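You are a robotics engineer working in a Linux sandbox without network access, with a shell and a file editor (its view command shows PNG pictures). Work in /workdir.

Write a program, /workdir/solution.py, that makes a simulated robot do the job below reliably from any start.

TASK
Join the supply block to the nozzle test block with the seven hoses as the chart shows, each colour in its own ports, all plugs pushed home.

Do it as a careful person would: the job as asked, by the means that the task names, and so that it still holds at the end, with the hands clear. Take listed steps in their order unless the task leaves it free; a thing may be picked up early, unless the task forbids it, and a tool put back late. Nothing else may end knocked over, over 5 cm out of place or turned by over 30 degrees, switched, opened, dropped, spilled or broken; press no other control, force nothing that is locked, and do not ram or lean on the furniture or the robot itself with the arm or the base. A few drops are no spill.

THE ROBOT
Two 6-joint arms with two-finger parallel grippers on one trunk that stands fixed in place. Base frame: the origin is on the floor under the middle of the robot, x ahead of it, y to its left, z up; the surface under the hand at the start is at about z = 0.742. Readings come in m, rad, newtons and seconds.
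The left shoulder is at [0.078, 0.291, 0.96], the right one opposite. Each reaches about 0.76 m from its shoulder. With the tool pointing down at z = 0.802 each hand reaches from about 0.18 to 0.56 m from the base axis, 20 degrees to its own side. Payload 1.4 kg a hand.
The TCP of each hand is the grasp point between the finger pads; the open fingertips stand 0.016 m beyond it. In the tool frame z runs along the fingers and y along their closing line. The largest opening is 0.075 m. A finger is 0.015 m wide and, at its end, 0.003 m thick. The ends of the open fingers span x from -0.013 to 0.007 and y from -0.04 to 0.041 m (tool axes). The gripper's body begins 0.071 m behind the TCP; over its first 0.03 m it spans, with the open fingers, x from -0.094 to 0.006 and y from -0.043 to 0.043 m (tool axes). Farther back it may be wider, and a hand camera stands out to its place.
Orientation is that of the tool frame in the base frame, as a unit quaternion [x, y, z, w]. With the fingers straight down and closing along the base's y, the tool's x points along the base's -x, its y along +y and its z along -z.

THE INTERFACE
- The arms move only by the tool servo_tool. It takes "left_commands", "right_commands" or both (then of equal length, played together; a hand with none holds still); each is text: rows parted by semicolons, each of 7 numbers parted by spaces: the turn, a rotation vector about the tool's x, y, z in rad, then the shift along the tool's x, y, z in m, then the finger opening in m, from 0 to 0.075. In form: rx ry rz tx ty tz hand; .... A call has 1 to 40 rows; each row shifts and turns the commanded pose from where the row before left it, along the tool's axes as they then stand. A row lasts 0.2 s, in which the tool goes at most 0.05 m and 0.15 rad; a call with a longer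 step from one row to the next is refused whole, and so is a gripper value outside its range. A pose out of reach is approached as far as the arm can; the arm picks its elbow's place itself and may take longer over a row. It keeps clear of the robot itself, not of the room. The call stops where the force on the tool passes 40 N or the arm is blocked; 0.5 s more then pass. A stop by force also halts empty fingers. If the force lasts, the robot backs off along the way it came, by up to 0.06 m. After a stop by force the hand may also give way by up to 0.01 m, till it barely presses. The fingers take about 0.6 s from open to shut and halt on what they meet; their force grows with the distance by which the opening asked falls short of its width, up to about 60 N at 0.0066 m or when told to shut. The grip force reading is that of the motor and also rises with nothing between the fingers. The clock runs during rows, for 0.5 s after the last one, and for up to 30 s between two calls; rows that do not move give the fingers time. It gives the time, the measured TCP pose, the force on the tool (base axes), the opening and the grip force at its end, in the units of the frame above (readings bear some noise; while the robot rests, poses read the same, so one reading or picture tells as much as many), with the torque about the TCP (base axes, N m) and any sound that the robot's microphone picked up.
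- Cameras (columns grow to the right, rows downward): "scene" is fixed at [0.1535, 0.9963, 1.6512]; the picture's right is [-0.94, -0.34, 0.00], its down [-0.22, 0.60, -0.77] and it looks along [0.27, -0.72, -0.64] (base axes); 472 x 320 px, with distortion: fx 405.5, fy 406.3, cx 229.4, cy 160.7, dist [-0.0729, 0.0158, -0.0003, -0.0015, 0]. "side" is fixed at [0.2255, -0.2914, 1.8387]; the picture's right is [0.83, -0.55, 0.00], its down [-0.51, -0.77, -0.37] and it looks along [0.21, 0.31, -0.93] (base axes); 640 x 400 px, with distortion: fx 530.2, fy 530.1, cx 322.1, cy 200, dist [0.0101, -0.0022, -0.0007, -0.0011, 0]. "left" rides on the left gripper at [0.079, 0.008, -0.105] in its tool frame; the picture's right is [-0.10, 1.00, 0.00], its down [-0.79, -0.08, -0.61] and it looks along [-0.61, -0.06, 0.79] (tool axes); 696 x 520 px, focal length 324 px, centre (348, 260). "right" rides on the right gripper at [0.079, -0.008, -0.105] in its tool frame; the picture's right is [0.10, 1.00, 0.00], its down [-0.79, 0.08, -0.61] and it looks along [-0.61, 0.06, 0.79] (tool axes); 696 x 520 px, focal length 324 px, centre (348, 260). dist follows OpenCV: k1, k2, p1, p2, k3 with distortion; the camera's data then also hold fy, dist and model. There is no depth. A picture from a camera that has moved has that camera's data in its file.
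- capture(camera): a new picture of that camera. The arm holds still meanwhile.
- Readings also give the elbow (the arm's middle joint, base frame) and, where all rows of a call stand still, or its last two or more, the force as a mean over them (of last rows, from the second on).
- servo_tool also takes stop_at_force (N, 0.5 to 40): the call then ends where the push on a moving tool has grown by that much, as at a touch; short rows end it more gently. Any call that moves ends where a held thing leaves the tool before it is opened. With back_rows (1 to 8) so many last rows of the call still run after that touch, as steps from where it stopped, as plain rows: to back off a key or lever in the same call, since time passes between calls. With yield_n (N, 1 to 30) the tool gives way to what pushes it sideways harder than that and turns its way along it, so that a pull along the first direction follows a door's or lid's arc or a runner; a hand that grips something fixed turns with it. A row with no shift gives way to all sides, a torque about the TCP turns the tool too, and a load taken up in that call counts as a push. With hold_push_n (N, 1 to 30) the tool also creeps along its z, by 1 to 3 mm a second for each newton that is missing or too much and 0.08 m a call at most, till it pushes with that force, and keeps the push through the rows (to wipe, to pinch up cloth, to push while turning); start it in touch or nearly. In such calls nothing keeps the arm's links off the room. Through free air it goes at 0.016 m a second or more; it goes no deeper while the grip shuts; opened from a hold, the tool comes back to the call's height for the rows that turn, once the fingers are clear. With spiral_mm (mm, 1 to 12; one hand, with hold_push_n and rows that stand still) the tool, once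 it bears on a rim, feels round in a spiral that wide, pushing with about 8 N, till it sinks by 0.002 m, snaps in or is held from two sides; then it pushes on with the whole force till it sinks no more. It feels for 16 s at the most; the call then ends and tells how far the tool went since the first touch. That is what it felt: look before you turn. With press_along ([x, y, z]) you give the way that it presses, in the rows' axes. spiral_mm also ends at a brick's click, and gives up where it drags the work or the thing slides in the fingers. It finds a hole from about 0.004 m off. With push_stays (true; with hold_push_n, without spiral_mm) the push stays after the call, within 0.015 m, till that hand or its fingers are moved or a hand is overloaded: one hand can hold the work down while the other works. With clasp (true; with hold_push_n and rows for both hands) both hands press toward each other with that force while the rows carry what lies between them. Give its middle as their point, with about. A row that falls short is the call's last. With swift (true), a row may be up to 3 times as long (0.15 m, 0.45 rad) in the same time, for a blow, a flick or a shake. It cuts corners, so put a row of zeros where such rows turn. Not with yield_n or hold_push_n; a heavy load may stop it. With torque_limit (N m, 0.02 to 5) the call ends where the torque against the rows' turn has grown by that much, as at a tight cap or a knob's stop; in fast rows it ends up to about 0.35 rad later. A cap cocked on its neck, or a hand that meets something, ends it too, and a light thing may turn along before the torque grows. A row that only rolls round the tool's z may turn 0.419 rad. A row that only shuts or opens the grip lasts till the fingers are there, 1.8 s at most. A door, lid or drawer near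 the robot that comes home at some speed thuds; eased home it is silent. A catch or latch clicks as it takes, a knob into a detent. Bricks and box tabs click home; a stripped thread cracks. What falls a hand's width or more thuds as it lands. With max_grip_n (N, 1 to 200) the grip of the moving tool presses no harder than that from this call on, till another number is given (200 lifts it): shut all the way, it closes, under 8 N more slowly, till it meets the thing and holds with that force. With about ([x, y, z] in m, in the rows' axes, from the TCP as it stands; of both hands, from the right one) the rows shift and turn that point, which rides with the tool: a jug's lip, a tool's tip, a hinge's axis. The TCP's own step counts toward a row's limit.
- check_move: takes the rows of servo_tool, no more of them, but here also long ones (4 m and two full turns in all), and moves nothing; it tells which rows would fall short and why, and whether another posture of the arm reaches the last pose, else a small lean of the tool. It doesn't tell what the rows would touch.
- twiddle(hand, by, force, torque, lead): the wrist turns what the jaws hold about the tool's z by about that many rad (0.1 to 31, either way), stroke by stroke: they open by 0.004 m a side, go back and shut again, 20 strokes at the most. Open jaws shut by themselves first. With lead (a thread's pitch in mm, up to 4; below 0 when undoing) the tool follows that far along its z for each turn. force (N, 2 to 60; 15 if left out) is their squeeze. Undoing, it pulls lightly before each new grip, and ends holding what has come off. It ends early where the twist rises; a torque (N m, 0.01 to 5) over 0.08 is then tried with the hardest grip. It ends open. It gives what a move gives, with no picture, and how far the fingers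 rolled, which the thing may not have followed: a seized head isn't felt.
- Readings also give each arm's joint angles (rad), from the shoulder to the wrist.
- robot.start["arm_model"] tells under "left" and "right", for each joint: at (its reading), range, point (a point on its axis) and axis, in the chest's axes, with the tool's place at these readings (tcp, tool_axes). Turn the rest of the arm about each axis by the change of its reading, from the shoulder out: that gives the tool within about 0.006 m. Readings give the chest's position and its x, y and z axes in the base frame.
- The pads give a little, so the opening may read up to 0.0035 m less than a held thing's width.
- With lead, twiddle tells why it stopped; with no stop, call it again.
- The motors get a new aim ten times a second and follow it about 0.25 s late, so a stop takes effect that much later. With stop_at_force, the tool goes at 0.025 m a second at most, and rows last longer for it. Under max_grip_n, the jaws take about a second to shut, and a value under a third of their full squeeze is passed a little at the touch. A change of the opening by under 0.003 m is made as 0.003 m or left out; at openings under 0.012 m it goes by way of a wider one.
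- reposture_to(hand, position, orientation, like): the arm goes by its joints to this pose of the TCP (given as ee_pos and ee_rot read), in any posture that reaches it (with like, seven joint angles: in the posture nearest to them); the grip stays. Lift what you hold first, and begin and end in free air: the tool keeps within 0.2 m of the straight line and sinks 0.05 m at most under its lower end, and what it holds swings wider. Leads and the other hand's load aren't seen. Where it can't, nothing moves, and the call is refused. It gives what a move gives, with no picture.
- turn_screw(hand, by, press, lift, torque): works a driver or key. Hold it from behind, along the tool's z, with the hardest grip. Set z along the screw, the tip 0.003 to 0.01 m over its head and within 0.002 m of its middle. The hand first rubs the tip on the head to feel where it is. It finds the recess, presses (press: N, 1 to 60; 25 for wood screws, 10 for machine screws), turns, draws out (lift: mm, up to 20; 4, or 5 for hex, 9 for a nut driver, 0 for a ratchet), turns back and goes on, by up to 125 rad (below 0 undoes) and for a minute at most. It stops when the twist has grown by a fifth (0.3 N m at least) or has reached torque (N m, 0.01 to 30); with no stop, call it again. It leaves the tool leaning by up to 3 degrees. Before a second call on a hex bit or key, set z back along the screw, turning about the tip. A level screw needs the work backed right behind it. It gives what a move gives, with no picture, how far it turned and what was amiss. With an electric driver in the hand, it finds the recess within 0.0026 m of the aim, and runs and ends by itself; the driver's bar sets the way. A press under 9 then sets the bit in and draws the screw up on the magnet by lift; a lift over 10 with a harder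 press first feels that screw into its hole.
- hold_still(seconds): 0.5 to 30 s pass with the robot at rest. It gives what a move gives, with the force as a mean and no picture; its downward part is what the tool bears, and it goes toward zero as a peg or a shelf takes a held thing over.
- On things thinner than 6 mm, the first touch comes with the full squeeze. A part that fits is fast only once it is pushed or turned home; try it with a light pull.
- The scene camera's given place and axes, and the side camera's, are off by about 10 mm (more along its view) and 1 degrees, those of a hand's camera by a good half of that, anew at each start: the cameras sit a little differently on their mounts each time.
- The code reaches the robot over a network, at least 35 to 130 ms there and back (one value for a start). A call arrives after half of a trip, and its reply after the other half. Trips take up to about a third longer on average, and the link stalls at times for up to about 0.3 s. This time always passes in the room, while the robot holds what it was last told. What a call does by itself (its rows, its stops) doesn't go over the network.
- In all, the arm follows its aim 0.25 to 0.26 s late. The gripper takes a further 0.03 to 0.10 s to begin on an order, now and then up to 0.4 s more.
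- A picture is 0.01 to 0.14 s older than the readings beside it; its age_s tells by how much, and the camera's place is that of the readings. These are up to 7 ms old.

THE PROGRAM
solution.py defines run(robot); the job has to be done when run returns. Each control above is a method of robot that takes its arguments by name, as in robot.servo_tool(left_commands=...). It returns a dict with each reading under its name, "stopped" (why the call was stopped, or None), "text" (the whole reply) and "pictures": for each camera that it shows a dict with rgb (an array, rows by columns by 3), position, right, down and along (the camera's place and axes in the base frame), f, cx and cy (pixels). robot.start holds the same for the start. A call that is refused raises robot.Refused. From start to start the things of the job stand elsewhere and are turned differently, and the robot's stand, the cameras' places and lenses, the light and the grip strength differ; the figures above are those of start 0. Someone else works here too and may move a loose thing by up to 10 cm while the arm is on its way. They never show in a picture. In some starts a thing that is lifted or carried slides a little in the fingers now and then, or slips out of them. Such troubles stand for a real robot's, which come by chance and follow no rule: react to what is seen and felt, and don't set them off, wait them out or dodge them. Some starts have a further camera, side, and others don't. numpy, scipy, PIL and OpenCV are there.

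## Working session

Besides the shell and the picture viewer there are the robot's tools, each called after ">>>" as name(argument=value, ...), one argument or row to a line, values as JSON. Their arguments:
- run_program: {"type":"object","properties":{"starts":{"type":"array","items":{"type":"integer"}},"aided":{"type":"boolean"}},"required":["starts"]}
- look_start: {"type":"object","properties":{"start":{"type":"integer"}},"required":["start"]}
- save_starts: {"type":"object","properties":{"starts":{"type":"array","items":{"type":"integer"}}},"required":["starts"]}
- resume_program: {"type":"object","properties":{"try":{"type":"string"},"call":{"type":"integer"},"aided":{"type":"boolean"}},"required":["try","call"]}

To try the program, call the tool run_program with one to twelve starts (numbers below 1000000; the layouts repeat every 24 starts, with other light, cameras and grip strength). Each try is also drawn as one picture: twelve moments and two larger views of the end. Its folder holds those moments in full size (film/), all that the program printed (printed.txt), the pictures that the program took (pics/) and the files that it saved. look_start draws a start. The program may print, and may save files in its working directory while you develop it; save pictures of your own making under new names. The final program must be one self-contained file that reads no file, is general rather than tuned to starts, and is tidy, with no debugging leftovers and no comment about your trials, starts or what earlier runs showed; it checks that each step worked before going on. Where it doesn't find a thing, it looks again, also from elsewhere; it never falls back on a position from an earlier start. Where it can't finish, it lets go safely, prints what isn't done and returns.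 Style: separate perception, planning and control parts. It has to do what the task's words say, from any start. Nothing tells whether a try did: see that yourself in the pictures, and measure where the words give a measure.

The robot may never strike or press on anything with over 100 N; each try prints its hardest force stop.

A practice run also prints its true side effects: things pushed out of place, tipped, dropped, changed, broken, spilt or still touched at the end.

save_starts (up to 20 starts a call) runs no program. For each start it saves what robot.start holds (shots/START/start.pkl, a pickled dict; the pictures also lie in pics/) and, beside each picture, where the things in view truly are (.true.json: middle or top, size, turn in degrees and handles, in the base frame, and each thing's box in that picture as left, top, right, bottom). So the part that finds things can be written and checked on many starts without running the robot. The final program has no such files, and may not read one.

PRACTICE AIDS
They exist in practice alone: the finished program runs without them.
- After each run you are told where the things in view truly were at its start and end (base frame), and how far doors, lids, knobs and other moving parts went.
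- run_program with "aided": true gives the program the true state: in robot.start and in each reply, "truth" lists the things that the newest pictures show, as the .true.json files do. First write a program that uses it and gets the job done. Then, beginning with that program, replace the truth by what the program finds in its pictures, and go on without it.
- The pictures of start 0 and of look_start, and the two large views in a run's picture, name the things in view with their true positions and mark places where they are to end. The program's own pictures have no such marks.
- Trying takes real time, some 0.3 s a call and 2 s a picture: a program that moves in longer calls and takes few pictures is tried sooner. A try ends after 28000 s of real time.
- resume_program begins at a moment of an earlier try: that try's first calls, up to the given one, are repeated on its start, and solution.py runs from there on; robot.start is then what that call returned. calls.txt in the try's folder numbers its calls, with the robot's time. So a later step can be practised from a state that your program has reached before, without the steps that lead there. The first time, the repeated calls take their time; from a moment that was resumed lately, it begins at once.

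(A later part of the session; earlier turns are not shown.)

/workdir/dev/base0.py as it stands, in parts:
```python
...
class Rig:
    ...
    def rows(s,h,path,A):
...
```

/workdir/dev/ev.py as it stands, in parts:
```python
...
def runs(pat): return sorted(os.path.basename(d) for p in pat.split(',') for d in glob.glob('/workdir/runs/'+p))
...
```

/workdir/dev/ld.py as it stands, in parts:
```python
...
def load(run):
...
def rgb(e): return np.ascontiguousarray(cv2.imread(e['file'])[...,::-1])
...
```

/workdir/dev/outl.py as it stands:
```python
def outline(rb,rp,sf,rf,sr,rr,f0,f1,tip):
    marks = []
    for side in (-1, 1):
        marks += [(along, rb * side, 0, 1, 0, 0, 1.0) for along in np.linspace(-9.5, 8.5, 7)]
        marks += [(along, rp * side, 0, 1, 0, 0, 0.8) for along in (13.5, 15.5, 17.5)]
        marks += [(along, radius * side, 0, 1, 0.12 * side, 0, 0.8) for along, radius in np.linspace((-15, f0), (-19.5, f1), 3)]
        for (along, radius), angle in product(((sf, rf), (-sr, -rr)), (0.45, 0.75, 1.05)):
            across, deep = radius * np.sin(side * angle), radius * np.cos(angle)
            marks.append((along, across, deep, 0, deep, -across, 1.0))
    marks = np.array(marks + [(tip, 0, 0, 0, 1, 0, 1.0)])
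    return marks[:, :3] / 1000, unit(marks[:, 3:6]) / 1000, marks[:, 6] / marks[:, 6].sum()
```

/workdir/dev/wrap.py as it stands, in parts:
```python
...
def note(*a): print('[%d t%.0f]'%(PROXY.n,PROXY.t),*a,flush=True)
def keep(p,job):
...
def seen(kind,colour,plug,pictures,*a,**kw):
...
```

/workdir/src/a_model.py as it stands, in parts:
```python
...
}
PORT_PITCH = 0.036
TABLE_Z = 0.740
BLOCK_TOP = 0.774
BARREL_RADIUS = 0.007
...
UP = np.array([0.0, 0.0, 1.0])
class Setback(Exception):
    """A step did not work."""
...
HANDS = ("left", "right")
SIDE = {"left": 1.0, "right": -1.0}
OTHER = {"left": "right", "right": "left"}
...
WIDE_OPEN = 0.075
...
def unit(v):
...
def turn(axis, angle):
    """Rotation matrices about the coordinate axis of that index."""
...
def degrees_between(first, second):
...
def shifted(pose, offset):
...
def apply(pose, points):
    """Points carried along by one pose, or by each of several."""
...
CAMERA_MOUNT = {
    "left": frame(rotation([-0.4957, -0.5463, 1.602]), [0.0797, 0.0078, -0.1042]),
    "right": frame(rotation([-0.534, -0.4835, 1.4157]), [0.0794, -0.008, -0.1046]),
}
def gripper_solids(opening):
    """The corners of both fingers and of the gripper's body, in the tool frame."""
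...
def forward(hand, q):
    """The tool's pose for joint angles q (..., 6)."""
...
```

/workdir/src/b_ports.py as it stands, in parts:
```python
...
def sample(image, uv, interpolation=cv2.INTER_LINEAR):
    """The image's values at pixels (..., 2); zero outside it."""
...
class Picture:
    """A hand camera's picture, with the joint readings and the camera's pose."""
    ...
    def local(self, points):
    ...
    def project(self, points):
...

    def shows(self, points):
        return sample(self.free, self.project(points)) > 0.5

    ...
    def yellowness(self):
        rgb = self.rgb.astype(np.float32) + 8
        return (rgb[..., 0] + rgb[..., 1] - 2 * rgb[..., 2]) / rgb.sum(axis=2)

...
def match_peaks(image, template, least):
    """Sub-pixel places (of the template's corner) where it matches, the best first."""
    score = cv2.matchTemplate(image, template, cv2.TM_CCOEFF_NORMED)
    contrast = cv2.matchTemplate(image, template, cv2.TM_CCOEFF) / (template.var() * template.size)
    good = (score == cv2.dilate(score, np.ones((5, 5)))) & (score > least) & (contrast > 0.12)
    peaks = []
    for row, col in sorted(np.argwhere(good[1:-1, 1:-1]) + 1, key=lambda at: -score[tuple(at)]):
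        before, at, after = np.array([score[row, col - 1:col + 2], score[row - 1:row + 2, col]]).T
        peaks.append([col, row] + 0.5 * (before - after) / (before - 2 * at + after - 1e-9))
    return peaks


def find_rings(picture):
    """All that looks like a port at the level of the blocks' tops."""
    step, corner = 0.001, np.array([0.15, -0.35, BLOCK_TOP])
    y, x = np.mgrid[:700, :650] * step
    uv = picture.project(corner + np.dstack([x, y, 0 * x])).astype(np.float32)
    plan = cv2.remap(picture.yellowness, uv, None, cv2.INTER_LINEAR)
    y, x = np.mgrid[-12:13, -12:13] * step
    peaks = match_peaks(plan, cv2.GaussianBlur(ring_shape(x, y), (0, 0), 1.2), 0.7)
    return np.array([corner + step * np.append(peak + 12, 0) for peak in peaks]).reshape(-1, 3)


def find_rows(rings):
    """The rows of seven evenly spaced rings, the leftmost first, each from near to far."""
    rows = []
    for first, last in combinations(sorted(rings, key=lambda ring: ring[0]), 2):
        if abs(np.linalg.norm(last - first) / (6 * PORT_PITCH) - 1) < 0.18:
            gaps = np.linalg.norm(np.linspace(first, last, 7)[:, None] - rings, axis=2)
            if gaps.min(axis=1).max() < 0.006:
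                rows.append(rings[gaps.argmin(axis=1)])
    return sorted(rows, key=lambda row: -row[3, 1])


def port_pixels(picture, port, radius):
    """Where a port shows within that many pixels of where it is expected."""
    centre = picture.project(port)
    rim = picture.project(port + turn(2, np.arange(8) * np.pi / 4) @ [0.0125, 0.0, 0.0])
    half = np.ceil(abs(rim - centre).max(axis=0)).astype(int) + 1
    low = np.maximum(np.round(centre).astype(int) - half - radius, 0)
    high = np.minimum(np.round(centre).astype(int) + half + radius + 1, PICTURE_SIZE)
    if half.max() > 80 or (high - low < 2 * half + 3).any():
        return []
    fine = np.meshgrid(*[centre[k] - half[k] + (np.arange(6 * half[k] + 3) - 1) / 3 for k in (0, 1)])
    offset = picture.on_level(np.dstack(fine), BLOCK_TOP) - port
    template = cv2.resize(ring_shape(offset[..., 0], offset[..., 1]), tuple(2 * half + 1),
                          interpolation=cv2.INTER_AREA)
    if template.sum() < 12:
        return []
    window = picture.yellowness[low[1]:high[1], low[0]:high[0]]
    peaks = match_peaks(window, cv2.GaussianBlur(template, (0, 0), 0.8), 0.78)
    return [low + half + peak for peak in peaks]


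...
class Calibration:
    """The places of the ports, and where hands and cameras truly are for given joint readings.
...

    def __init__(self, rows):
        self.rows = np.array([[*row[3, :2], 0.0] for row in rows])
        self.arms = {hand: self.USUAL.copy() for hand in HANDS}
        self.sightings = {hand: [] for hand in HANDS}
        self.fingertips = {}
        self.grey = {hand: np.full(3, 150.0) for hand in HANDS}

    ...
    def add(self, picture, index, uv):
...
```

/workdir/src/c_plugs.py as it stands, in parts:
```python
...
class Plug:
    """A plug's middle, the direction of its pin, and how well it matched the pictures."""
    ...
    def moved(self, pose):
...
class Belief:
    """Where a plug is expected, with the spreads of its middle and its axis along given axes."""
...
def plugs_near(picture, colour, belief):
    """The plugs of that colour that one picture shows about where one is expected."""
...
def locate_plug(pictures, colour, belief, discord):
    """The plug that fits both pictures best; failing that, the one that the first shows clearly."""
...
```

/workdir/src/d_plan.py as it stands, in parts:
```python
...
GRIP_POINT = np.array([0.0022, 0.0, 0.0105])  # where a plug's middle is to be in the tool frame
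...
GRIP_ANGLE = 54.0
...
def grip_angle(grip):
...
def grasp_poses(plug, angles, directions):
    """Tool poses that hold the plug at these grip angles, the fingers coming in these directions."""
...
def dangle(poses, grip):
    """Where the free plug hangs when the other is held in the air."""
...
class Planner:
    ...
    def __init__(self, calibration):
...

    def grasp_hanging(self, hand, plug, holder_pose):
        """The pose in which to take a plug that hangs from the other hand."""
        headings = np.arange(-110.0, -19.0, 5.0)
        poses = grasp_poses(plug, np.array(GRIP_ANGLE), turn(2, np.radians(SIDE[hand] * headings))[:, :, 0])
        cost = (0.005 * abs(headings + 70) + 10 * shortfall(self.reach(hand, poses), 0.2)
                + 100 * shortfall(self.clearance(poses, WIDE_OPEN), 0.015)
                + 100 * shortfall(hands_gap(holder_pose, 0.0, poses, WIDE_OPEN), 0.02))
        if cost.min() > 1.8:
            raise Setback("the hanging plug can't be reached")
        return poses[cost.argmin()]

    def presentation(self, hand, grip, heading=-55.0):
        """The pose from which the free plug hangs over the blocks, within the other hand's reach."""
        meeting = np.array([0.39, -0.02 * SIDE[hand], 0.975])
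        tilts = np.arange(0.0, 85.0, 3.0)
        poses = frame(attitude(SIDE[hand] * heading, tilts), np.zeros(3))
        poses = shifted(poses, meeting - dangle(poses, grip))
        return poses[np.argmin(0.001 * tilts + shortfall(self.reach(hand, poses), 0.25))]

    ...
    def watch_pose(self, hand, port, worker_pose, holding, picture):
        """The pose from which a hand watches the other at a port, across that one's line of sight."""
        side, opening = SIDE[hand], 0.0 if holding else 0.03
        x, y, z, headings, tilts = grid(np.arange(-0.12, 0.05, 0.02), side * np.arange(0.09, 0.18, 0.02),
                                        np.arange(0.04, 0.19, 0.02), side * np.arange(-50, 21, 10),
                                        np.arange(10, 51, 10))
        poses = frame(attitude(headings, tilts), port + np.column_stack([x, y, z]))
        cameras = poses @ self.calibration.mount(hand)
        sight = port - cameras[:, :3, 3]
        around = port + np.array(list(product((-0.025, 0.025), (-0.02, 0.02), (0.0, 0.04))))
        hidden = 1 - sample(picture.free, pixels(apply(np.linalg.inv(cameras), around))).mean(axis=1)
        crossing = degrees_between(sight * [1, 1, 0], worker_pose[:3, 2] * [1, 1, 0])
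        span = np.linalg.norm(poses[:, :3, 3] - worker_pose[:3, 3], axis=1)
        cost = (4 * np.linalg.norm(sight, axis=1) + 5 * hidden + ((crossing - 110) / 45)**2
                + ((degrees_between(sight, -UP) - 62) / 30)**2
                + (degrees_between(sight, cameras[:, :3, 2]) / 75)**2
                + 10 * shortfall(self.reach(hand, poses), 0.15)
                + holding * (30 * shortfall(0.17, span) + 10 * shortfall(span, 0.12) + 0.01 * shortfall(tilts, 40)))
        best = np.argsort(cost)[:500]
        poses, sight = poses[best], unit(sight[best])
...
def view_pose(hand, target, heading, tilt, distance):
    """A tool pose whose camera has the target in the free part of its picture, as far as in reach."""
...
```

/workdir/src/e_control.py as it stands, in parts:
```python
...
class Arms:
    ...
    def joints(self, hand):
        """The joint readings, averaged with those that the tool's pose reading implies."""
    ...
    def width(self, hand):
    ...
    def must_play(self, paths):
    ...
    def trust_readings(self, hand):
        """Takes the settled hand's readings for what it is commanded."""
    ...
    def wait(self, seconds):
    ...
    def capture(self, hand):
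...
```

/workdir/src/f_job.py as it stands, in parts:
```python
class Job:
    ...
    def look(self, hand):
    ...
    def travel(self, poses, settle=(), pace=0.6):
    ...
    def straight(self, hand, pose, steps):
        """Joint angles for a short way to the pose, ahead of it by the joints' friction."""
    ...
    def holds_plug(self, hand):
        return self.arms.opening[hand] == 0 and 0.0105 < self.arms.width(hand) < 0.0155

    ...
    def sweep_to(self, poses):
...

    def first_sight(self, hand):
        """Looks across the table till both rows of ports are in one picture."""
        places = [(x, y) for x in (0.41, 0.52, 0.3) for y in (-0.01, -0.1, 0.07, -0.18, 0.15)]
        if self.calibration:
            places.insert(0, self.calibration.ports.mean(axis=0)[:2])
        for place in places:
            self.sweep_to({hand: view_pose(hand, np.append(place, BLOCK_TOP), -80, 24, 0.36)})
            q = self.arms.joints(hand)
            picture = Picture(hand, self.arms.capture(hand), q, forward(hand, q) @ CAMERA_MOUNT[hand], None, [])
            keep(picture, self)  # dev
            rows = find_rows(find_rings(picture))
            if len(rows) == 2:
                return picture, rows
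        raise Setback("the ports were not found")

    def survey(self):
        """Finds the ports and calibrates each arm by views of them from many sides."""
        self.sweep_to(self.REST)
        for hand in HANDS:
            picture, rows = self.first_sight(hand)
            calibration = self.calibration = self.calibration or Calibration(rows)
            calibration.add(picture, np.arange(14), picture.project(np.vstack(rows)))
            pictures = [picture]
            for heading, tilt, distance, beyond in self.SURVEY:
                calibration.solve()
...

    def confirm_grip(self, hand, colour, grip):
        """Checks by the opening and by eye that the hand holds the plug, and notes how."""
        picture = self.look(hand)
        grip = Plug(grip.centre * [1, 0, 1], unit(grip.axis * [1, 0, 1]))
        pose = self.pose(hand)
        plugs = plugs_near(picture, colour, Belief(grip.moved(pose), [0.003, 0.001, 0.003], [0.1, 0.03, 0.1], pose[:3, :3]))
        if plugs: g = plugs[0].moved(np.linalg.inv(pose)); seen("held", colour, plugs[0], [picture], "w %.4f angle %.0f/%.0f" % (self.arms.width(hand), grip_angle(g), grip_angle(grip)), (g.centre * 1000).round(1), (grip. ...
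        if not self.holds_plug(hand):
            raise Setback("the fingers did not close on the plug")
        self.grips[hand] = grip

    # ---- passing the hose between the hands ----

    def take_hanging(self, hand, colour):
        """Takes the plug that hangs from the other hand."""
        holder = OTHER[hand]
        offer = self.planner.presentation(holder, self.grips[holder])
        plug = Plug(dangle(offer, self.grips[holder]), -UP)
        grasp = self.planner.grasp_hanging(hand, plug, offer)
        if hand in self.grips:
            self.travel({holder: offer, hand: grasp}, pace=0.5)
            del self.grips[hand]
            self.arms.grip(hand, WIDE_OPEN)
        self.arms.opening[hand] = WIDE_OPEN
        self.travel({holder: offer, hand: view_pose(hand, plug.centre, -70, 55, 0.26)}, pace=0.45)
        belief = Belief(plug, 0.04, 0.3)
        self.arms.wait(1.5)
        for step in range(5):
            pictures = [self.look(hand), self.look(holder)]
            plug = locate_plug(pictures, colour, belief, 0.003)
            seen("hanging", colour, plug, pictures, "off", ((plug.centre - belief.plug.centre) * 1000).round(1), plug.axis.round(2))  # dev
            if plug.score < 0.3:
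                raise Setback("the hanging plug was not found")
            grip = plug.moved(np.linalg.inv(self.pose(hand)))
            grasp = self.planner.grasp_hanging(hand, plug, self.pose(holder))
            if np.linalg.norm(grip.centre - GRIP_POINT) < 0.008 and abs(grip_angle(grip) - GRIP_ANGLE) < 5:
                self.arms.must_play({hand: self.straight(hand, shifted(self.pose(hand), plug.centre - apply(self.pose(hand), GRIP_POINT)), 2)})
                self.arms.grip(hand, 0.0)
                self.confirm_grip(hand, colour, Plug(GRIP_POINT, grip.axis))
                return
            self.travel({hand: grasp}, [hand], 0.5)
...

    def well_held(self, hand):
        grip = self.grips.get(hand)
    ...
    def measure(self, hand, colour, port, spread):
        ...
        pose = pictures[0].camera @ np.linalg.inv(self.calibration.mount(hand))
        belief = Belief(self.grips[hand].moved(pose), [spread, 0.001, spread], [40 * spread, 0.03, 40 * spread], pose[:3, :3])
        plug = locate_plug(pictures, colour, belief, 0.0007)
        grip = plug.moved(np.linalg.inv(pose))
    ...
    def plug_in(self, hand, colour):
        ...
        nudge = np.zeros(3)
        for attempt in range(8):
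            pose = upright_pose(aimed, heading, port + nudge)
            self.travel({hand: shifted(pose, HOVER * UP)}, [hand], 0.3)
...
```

```bash
cd /workdir; cat > ed.py <<'E'
import glob
def _f(k): return glob.glob('/workdir/src/%s_*.py'%k)[0]
def rep(k,a,b,n=1):
    s=open(_f(k)).read(); assert s.count(a)>=1 and (n==0 or s.count(a)==n),(s.count(a),a); open(_f(k),'w').write(s.replace(a,b))
def span(k,a,b,new):
    s=open(_f(k)).read(); i=s.index(a); j=s.index(b,i+1) if b else len(s); open(_f(k),'w').write(s[:i]+new+s[j:])
E
python3 - <<'E'
from ed import *
span('c','    marks = []\n    for side','    return marks[:, :3]','''    marks = [(20.8, 0, 0, 0, 1, 0, 1.0)]
    for side in (-1, 1):
        marks += [(along, 7 * side, 0, 1, 0, 0, 1.0) for along in np.linspace(-9.5, 8.5, 7)]
        marks += [(along, 2.55 * side, 0, 1, 0, 0, 0.8) for along in (13.5, 15.5, 17.5)]
        marks += [(along, (5.6 + 0.1 * along) * side, 0, 1, 0.1 * side, 0, 0.8) for along in (-15, -17, -19.5)]
        for (along, radius), angle in product(((11, 5.9), (-12.8, -5.6)), (0.45, 0.75, 1.05)):
            across, deep = radius * np.sin(side * angle), radius * np.cos(angle)
            marks.append((along, across, deep, 0, deep, -across, 1.0))
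    marks = np.array(marks)
''')
rep('b','self.rgb.astype(np.float32) + 8','self.rgb.astype(np.float32) + 60')
rep('b','contrast > 0.12','contrast > 0.075')
rep('b','(0, 0), 1.2), 0.7)','(0, 0), 1.4), 0.62)')
rep('a','PORT_PITCH = 0.036\n','PORT_PITCH = 0.036\nROW_GAP = 0.124\n')
span('b','def find_rows','def port_pixels','''def find_row(picture):
    """A row of seven evenly spaced ports, from near to far, and the hand whose block it is on."""
    rings = find_rings(picture)[:40]
    for first, last in combinations(rings, 2):
        if abs(np.linalg.norm(last - first) / (6 * PORT_PITCH) - 1) < 0.18:
            gaps = np.linalg.norm(np.linspace(first, last, 7)[:, None] - rings, axis=2)
            if gaps.min(axis=1).max() < 0.005:
                row = np.array(sorted(rings[gaps.argmin(axis=1)], key=lambda ring: ring[0]))
                shade = np.median(sample(picture.rgb, picture.project((row[1:] + row[:-1]) / 2)))
                return row, "left" if shade > 0.85 * np.median(picture.rgb[:200]) else "right"
    return None, None


''')
rep('b','''    def __init__(self, rows):
        self.rows = np.array([[*row[3, :2], 0.0] for row in rows])
''','''    def __init__(self, row, side):
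        """Starts from the row of ports on one side."""
        yaw = np.arctan2(*(row[-1] - row[0])[1::-1])
        across = turn(2, yaw)[:2, 1] * ROW_GAP / 2
        self.rows = np.array([[*(row[3, :2] + (SIDE[hand] - SIDE[side]) * across), yaw] for hand in HANDS])
''')
span('f','    def first_sight','            for heading, tilt, distance, beyond','''    def first_sight(self, hand):
        """Looks across the table till a whole row of ports is in the picture."""
        places = [(x, y) for x in (0.42, 0.54, 0.3) for y in (0.0, -0.1, 0.1, -0.2, 0.2)]
        if self.calibration:
            places.insert(0, self.calibration.rows[HANDS.index(hand), :2])
        for place in places:
            self.sweep_to({hand: view_pose(hand, np.append(place, BLOCK_TOP), -80, 20, 0.33)})
            q = self.arms.joints(hand)
            picture = Picture(hand, self.arms.capture(hand), q, forward(hand, q) @ CAMERA_MOUNT[hand], None, [])
            keep(picture, self)  # dev
            row, side = find_row(picture)
            if side:
                self.calibration = self.calibration or Calibration(row, side)
                self.calibration.add(picture, 7 * HANDS.index(side) + np.arange(7), picture.project(row))
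                return picture
        raise Setback("the ports were not found")

    def survey(self):
        """Finds the ports and calibrates each arm by views of them from many sides."""
        self.sweep_to(self.REST)
        for hand in HANDS:
            pictures, calibration = [self.first_sight(hand)], self.calibration
''')
rep('d','''    def grasp_hanging(self, hand, plug, holder_pose):
        """The pose in which to take a plug that hangs from the other hand."""
        headings = np.arange(-110.0, -19.0, 5.0)
        poses = grasp_poses(plug, np.array(GRIP_ANGLE),''','''    def grasp_hanging(self, hand, plug, holder_pose, angle):
        """The pose in which to take a plug that hangs from the other hand, facing that hand."""
        headings = np.arange(-110.0, -19.0, 4.0)
        poses = grasp_poses(plug, np.array(angle),''')
rep('d','0.005 * abs(headings + 70)','0.005 * abs(headings + 98)')
rep('d','heading=-55.0','heading=-82.0')
rep('d','meeting = np.array([0.39,','meeting = np.array([0.37,')
rep('d','((crossing - 110) / 45)**2','((crossing - 138) / 25)**2')
rep('d','side * np.arange(-50, 21, 10)','side * np.arange(-70, 1, 10)')
rep('d','np.arange(10, 51, 10))','np.arange(10, 53, 7))')
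rep('d','((degrees_between(sight, -UP) - 62) / 30)**2','((degrees_between(sight, -UP) - 65) / 30)**2')
span('f','    def confirm_grip','    def well_held','''    def confirm_grip(self, hand, colour, grip):
        """Checks by the opening and by eye that the hand holds the plug, and notes how."""
        picture = self.look(hand)
        grip = Plug(grip.centre * [1, 0, 1], unit(grip.axis * [1, 0, 1]))
        pose = self.pose(hand)
        belief = Belief(grip.moved(pose), [0.003, 0.001, 0.003], 0.02, pose[:3, :3])
        plugs = plugs_near(picture, colour, belief)
        if plugs: g = plugs[0].moved(np.linalg.inv(pose)); seen("held", colour, plugs[0], [picture], "w %.4f angle %.0f/%.0f" % (self.arms.width(hand), grip_angle(g), grip_angle(grip)), (g.centre * 1000).round(1), (grip.centre * 1000).round(1), belief=belief)  # dev
        if not self.holds_plug(hand) or not plugs or plugs[0].score < 0.25:
            raise Setback("the fingers did not close on the plug")
        self.grips[hand] = Plug(apply(np.linalg.inv(pose), plugs[0].centre), grip.axis)

    # ---- passing the hose between the hands ----

    def take_hanging(self, hand, colour):
        """Takes the plug that hangs from the other hand."""
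        holder, angle = OTHER[hand], GRIP_ANGLE
        offer = self.planner.presentation(holder, self.grips[holder])
        plug = Plug(dangle(offer, self.grips[holder]), -UP)
        if hand in self.grips:
            grasp = self.planner.grasp_hanging(hand, plug, offer, angle)
            self.travel({holder: offer, hand: grasp}, pace=0.5)
            del self.grips[hand]
            self.arms.grip(hand, WIDE_OPEN)
            self.travel({hand: shifted(grasp, -0.06 * unit(grasp[:3, 2] * [1, 1, 0]))})
        self.arms.opening[hand] = WIDE_OPEN
        self.travel({holder: offer, hand: view_pose(hand, plug.centre, -35, 60, 0.25)}, pace=0.45)
        self.arms.wait(2.0)
        pictures = [self.look(hand), self.look(holder)]
        belief = Belief(plug, 0.04, 0.3)
        plug = locate_plug(pictures, colour, belief, 0.004)
        seen("hanging", colour, plug, pictures, "off", ((plug.centre - belief.plug.centre) * 1000).round(1), plug.axis.round(2), belief=belief)  # dev
        if plug.score < 0.3:
            raise Setback("the hanging plug was not found")
        for step in range(5):
            self.travel({hand: self.planner.grasp_hanging(hand, plug, self.pose(holder), angle)}, [hand], 0.5)
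            self.arms.trust_readings(hand)
            picture, pose = self.look(hand), self.pose(hand)
            plugs = plugs_near(picture, colour, Belief(plug, 0.012, [0.03, 0.1, 0.03], pose[:3, :3]))
            if not plugs or plugs[0].score < 0.35:
                raise Setback("the hanging plug was lost from sight")
            plug = plugs[0]
            grip = plug.moved(np.linalg.inv(pose))
            short = (grip.centre - GRIP_POINT) @ np.cross(grip.axis, [0, 1, 0])
            seen("near", colour, plug, [picture], "angle %.0f short %.1f" % (angle, short * 1000), ((grip.centre - GRIP_POINT) * 1000).round(1), plug.axis.round(2))  # dev
            if short < 0.002 and np.linalg.norm(grip.centre - GRIP_POINT) < 0.01:
                self.arms.must_play({hand: self.straight(hand, shifted(pose, plug.centre - apply(pose, GRIP_POINT)), 2)})
                self.arms.grip(hand, 0.0)
                self.confirm_grip(hand, colour, Plug(GRIP_POINT, grip.axis))
                return
            # A plug that keeps ahead of the fingers is pushed by the gripper's body on its hose.
            if short > (0.002 if step else 0.006):
                angle += min(1 + 400 * short, 5)
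        raise Setback("the hanging plug kept moving away")

''')
rep('f','0.0105 < self.arms.width(hand) < 0.0155','0.0116 < self.arms.width(hand) < 0.0148')
rep('f','''        belief = Belief(self.grips[hand].moved(pose), [spread, 0.001, spread], [40 * spread, 0.03, 40 * spread], pose[:3, :3])
''','''        fingers = [pictures[1].local(apply(pose, solid)) for solid in gripper_solids(self.arms.width(hand))[:2]]
        pictures[1].hide(min(fingers, key=lambda corners: np.linalg.norm(corners[0])))
        belief = Belief(self.grips[hand].moved(pose), [spread, 0.001, spread], 0.02, pose[:3, :3])
''')
rep('b','''    def shows(self, points):''','''    def hide(self, corners):
        """Adds a blind, and drops what was worked out without it."""
        self.blinds, self.paints = self.blinds + [corners], {}
        for name in ("free", "edges", "soft_edges"):
            vars(self).pop(name, None)

    def shows(self, points):''')
rep('f','''        for attempt in range(8):
            pose''','''        for attempt in range(6):
            note("nudge", (nudge * 1000).round(1), "aim %.1f" % grip_angle(aimed))  # dev
            pose''')
E
cd dev; cat > t.py <<'E'
from ev import *
for run in runs('025*,026*'):
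    L,caps,_=load(run); o=[]
    for e in caps[:1]+caps[12:13]:
        if 'camera' not in e: continue
        p=Picture('left',rgb(e),e['q'],e['camera'],None,[]); r,s=find_row(p)
        o.append((s,r[3,:2].round(2).tolist(),round(np.median(sample(p.rgb,p.project((r[1:]+r[:-1])/2)))/np.median(p.rgb[:200]),2).item()) if s else None)
    print(run,o)
E
OMP_NUM_THREADS=1 python3 t.py; cd ..; python3 build.py "TMAX=260
ORDER=lambda job: [['yellow','white'],['black','orange'],['blue','red'],['white','blue']][int(job.planner.bench[0,3]*1e5)%4]"
```

```text
025_start24 [('left', [0.46, 0.04], 1.48), ('right', [0.46, -0.06], 0.57)]
025_start25 [('left', [0.47, 0.05], 1.47), ('right', [0.45, -0.06], 0.65)]
025_start26 [('left', [0.36, -0.1], 1.4), None]
025_start27 [('right', [0.44, -0.04], 0.52), ('right', [0.47, -0.05], 0.72)]
025_start28 [('left', [0.45, 0.08], 1.45), ('right', [0.48, -0.06], 0.77)]
025_start29 [('left', [0.48, -0.02], 1.31), None]
025_start30 [('left', [0.4, 0.11], 1.74), ('right', [0.41, -0.01], 0.59)]
025_start31 [('left', [0.42, -0.08], 1.5)]
025_start32 [('right', [0.46, -0.01], 0.5), ('right', [0.47, 0.01], 0.74)]
025_start33 [('left', [0.45, 0.01], 1.35), ('right', [0.47, -0.08], 0.76)]
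025_start34 [('left', [0.42, 0.05], 1.53), ('left', [0.41, 0.08], 2.17)]
025_start35 [('left', [0.37, 0.1], 1.69), ('right', [0.35, -0.02], 0.81)]
026_start36 [('left', [0.44, 0.03], 1.47), None]
026_start37 [('left', [0.39, 0.01], 1.44), ('left', [0.42, 0.01], 1.21)]
026_start38 [('left', [0.45, 0.02], 1.46), None]
026_start39 [('left', [0.46, 0.02], 1.54), ('left', [0.48, 0.02], 1.82)]
```

```bash
cd /workdir; ls; ls src dev runs | head -120; wc -l src/*; cat build.py; cat ed.py dev/wrap.py
```

```text
build.py
dev
ed.py
mont.py
pics
runs
shots
solution.py
src
start0
v
dev:
004_start10.npy
004_start10.pkl
004_start15.npy
004_start15.pkl
base0.py
cal025.pkl
cmd.py
cmdat.py
d1.py
d10.py
d11.py
d2.py
d3.py
d4.py
d5.py
d6.py
d7.py
d8.py
d9.py
e1.py
e10.py
e11.py
e12.py
e2.py
e3.py
e4.py
e5.py
e6.py
e7.py
e8.py
e9.py
ev.py
f1.py
f2.py
f3.py
f4.py
fv.py
k1.py
k2.py
ld.py
o1.py
o2.py
o3.py
outl.py
p1.py
poses.pkl
pv.py
s1.py
t.py
t0.py
vw.py
wrap.py
x.py

runs:
003_start0
004_start10
004_start15
005_start15
006_start15
007_start15
007_start39
007_start63
007_start87
008_start15
009_start15
010_start15
011_start15
012_start15
013_start10
013_start15
014_start15
015_start15
016_start15
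017_start15
018_start15
019_start15
020_start15
021_start15
022_start15
023_start15
024_start15
025_start24
025_start25
025_start26
025_start27
025_start28
025_start29
025_start30
025_start31
025_start32
025_start33
025_start34
025_start35
026_start36
026_start37
026_start38
026_start39

src:
a_model.py
b_ports.py
c_plugs.py
d_plan.py
e_control.py
f_job.py
  186 src/a_model.py
  302 src/b_ports.py
  212 src/c_plugs.py
  268 src/d_plan.py
  103 src/e_control.py
  278 src/f_job.py
 1349 total
"""build.py 'extra code' [run label]  -> development solution.py"""
import sys,glob,pickle,base64
s=''.join(open(f).read() for f in sorted(glob.glob('/workdir/src/*.py')))+open('/workdir/dev/wrap.py').read()
s+='\nORDER=lambda job: list(CHART)\n'+(sys.argv[1] if len(sys.argv)>1 else '')+'\n'
if len(sys.argv)>2:
    e=[e for e in pickle.load(open('/workdir/runs/%s/log.pkl'%sys.argv[2],'rb')) if e['kind']=='snap' and (e['label']==sys.argv[3] or str(e['n'])==sys.argv[3])][0]
    s+='CALL0=%d\nSNAP=%r\n'%(e['n'],base64.b64encode(pickle.dumps(e['state']))); print('resume at',e['n'])
open('/workdir/solution.py','w').write(s); compile(s,'solution.py','exec')
import glob
def _f(k): return glob.glob('/workdir/src/%s_*.py'%k)[0]
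def rep(k,a,b,n=1):
    s=open(_f(k)).read(); assert s.count(a)>=1 and (n==0 or s.count(a)==n),(s.count(a),a); open(_f(k),'w').write(s.replace(a,b))
def span(k,a,b,new):
    s=open(_f(k)).read(); i=s.index(a); j=s.index(b,i+1) if b else len(s); open(_f(k),'w').write(s[:i]+new+s[j:])

# ---------------- development wrapper
import pickle as _pickle, contextlib as _ctx, time as _time, traceback as _tb, base64 as _b64, copy as _copy
np.set_printoptions(precision=4, suppress=True, linewidth=170)
LOG=[]; EV=[]
def note(*a): print('[%d t%.0f]'%(PROXY.n,PROXY.t),*a,flush=True)
def keep(p,job):
    p.n=sum(e['kind']=='capture' for e in LOG)-1
    LOG[-1].update(q=p.joints,hand=p.hand,opening=job.arms.width(p.hand),camera=p.camera,qo=job.arms.joints(OTHER[p.hand]),oo=job.arms.width(OTHER[p.hand]),seated=dict(job.seated))
def truth(colour,plug):
    tr=[t for t in (PROXY.truth or []) if t['name']==colour+' hose plug']
    if not tr: return ''
    t=min(tr,key=lambda t:np.linalg.norm(t['centre']-plug.centre))
    return 'T%s tilt %s d%s'%((np.array(t['centre'])*1000).round().astype(int),t.get('tilt',0),((plug.centre-t['centre'])*1000).round(1))
def _plain(x):
    if isinstance(x,(Plug,Belief)): return {k:_plain(v) for k,v in x.__dict__.items()}
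    return x
def seen(kind,colour,plug,pictures,*a,**kw):
    note(kind,colour,'%.2f'%plug.score,*a,truth(colour,plug))
    EV.append(dict(kind=kind,colour=colour,plug=_plain(plug),pics=[p.n for p in pictures],cams=[p.camera for p in pictures],n=PROXY.n,truth=PROXY.truth,**{k:_plain(v) for k,v in kw.items()}))
def snapshot(job,label):
    note('=====',label)
    st=dict(cal=dict(job.calibration.__dict__),planner={k:v for k,v in job.planner.__dict__.items() if k!='calibration'},aim=job.arms.aim,opening=job.arms.opening,grips={h:_plain(g) for h,g in job.grips.items()},rest={k:v for k,v in job.__dict__.items() if k not in('arms','calibration','planner','grips')})
    LOG.append(dict(kind='snap',n=PROXY.n,label=label,state=_copy.deepcopy(st)))
def restore(job):
    if not globals().get('SNAP'): return False
    st=_pickle.loads(_b64.b64decode(SNAP))
    job.calibration=Calibration.__new__(Calibration); job.calibration.__dict__.update(st['cal'])
    job.planner=Planner(job.calibration); job.planner.__dict__.update(st['planner'])
    job.arms.aim=st['aim']; job.arms.opening=st['opening']; job.grips={h:Plug(**g) for h,g in st['grips'].items()}; job.__dict__.update(st['rest'])
    return True
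class _Proxy:
    def __init__(s,robot): s._r=robot; s.start=robot.start; s.n=globals().get('CALL0',0); s.t=robot.start['t']; s.t0=s.t; s.truth=robot.start.get('truth')
    def __getattr__(s,name):
        def call(**kw):
            if s.t-s.t0>globals().get('TMAX',1e9): raise SystemError('time limit')
            r=getattr(s._r,name)(**kw); s.n+=1; s.t=r.get('t',s.t); s.truth=r.get('truth',s.truth)
            e={k:v for k,v in r.items() if k not in('pictures','text')}
            LOG.append(dict(kind=name,n=s.n,kw=kw,r=e))
            x={k:v for k,v in e.items() if not k.startswith(('left','right','chest','stop')) and k not in('t','truth')}
            if name!='capture' and (x or r['stopped']): note('   !!',r['stopped'] or '',x)
            return r
        return call
_run=run
def run(robot):
    global PROXY
    PROXY=_Proxy(robot); LOG.append(dict(kind='start',n=0,r={k:v for k,v in robot.start.items() if k not in('pictures','text')}))
    t0=_time.time()
    with open('out.txt','w') as f, _ctx.redirect_stdout(f):
        try: _run(PROXY)
        except Exception: _tb.print_exc(file=f,limit=-3)
        finally:
            print('END t%.0f real %.0f cpu %.0f calls %d'%(PROXY.t,_time.time()-t0,_time.process_time(),PROXY.n)); _pickle.dump(LOG,open('log.pkl','wb')); _pickle.dump(EV,open('ev.pkl','wb'))
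```

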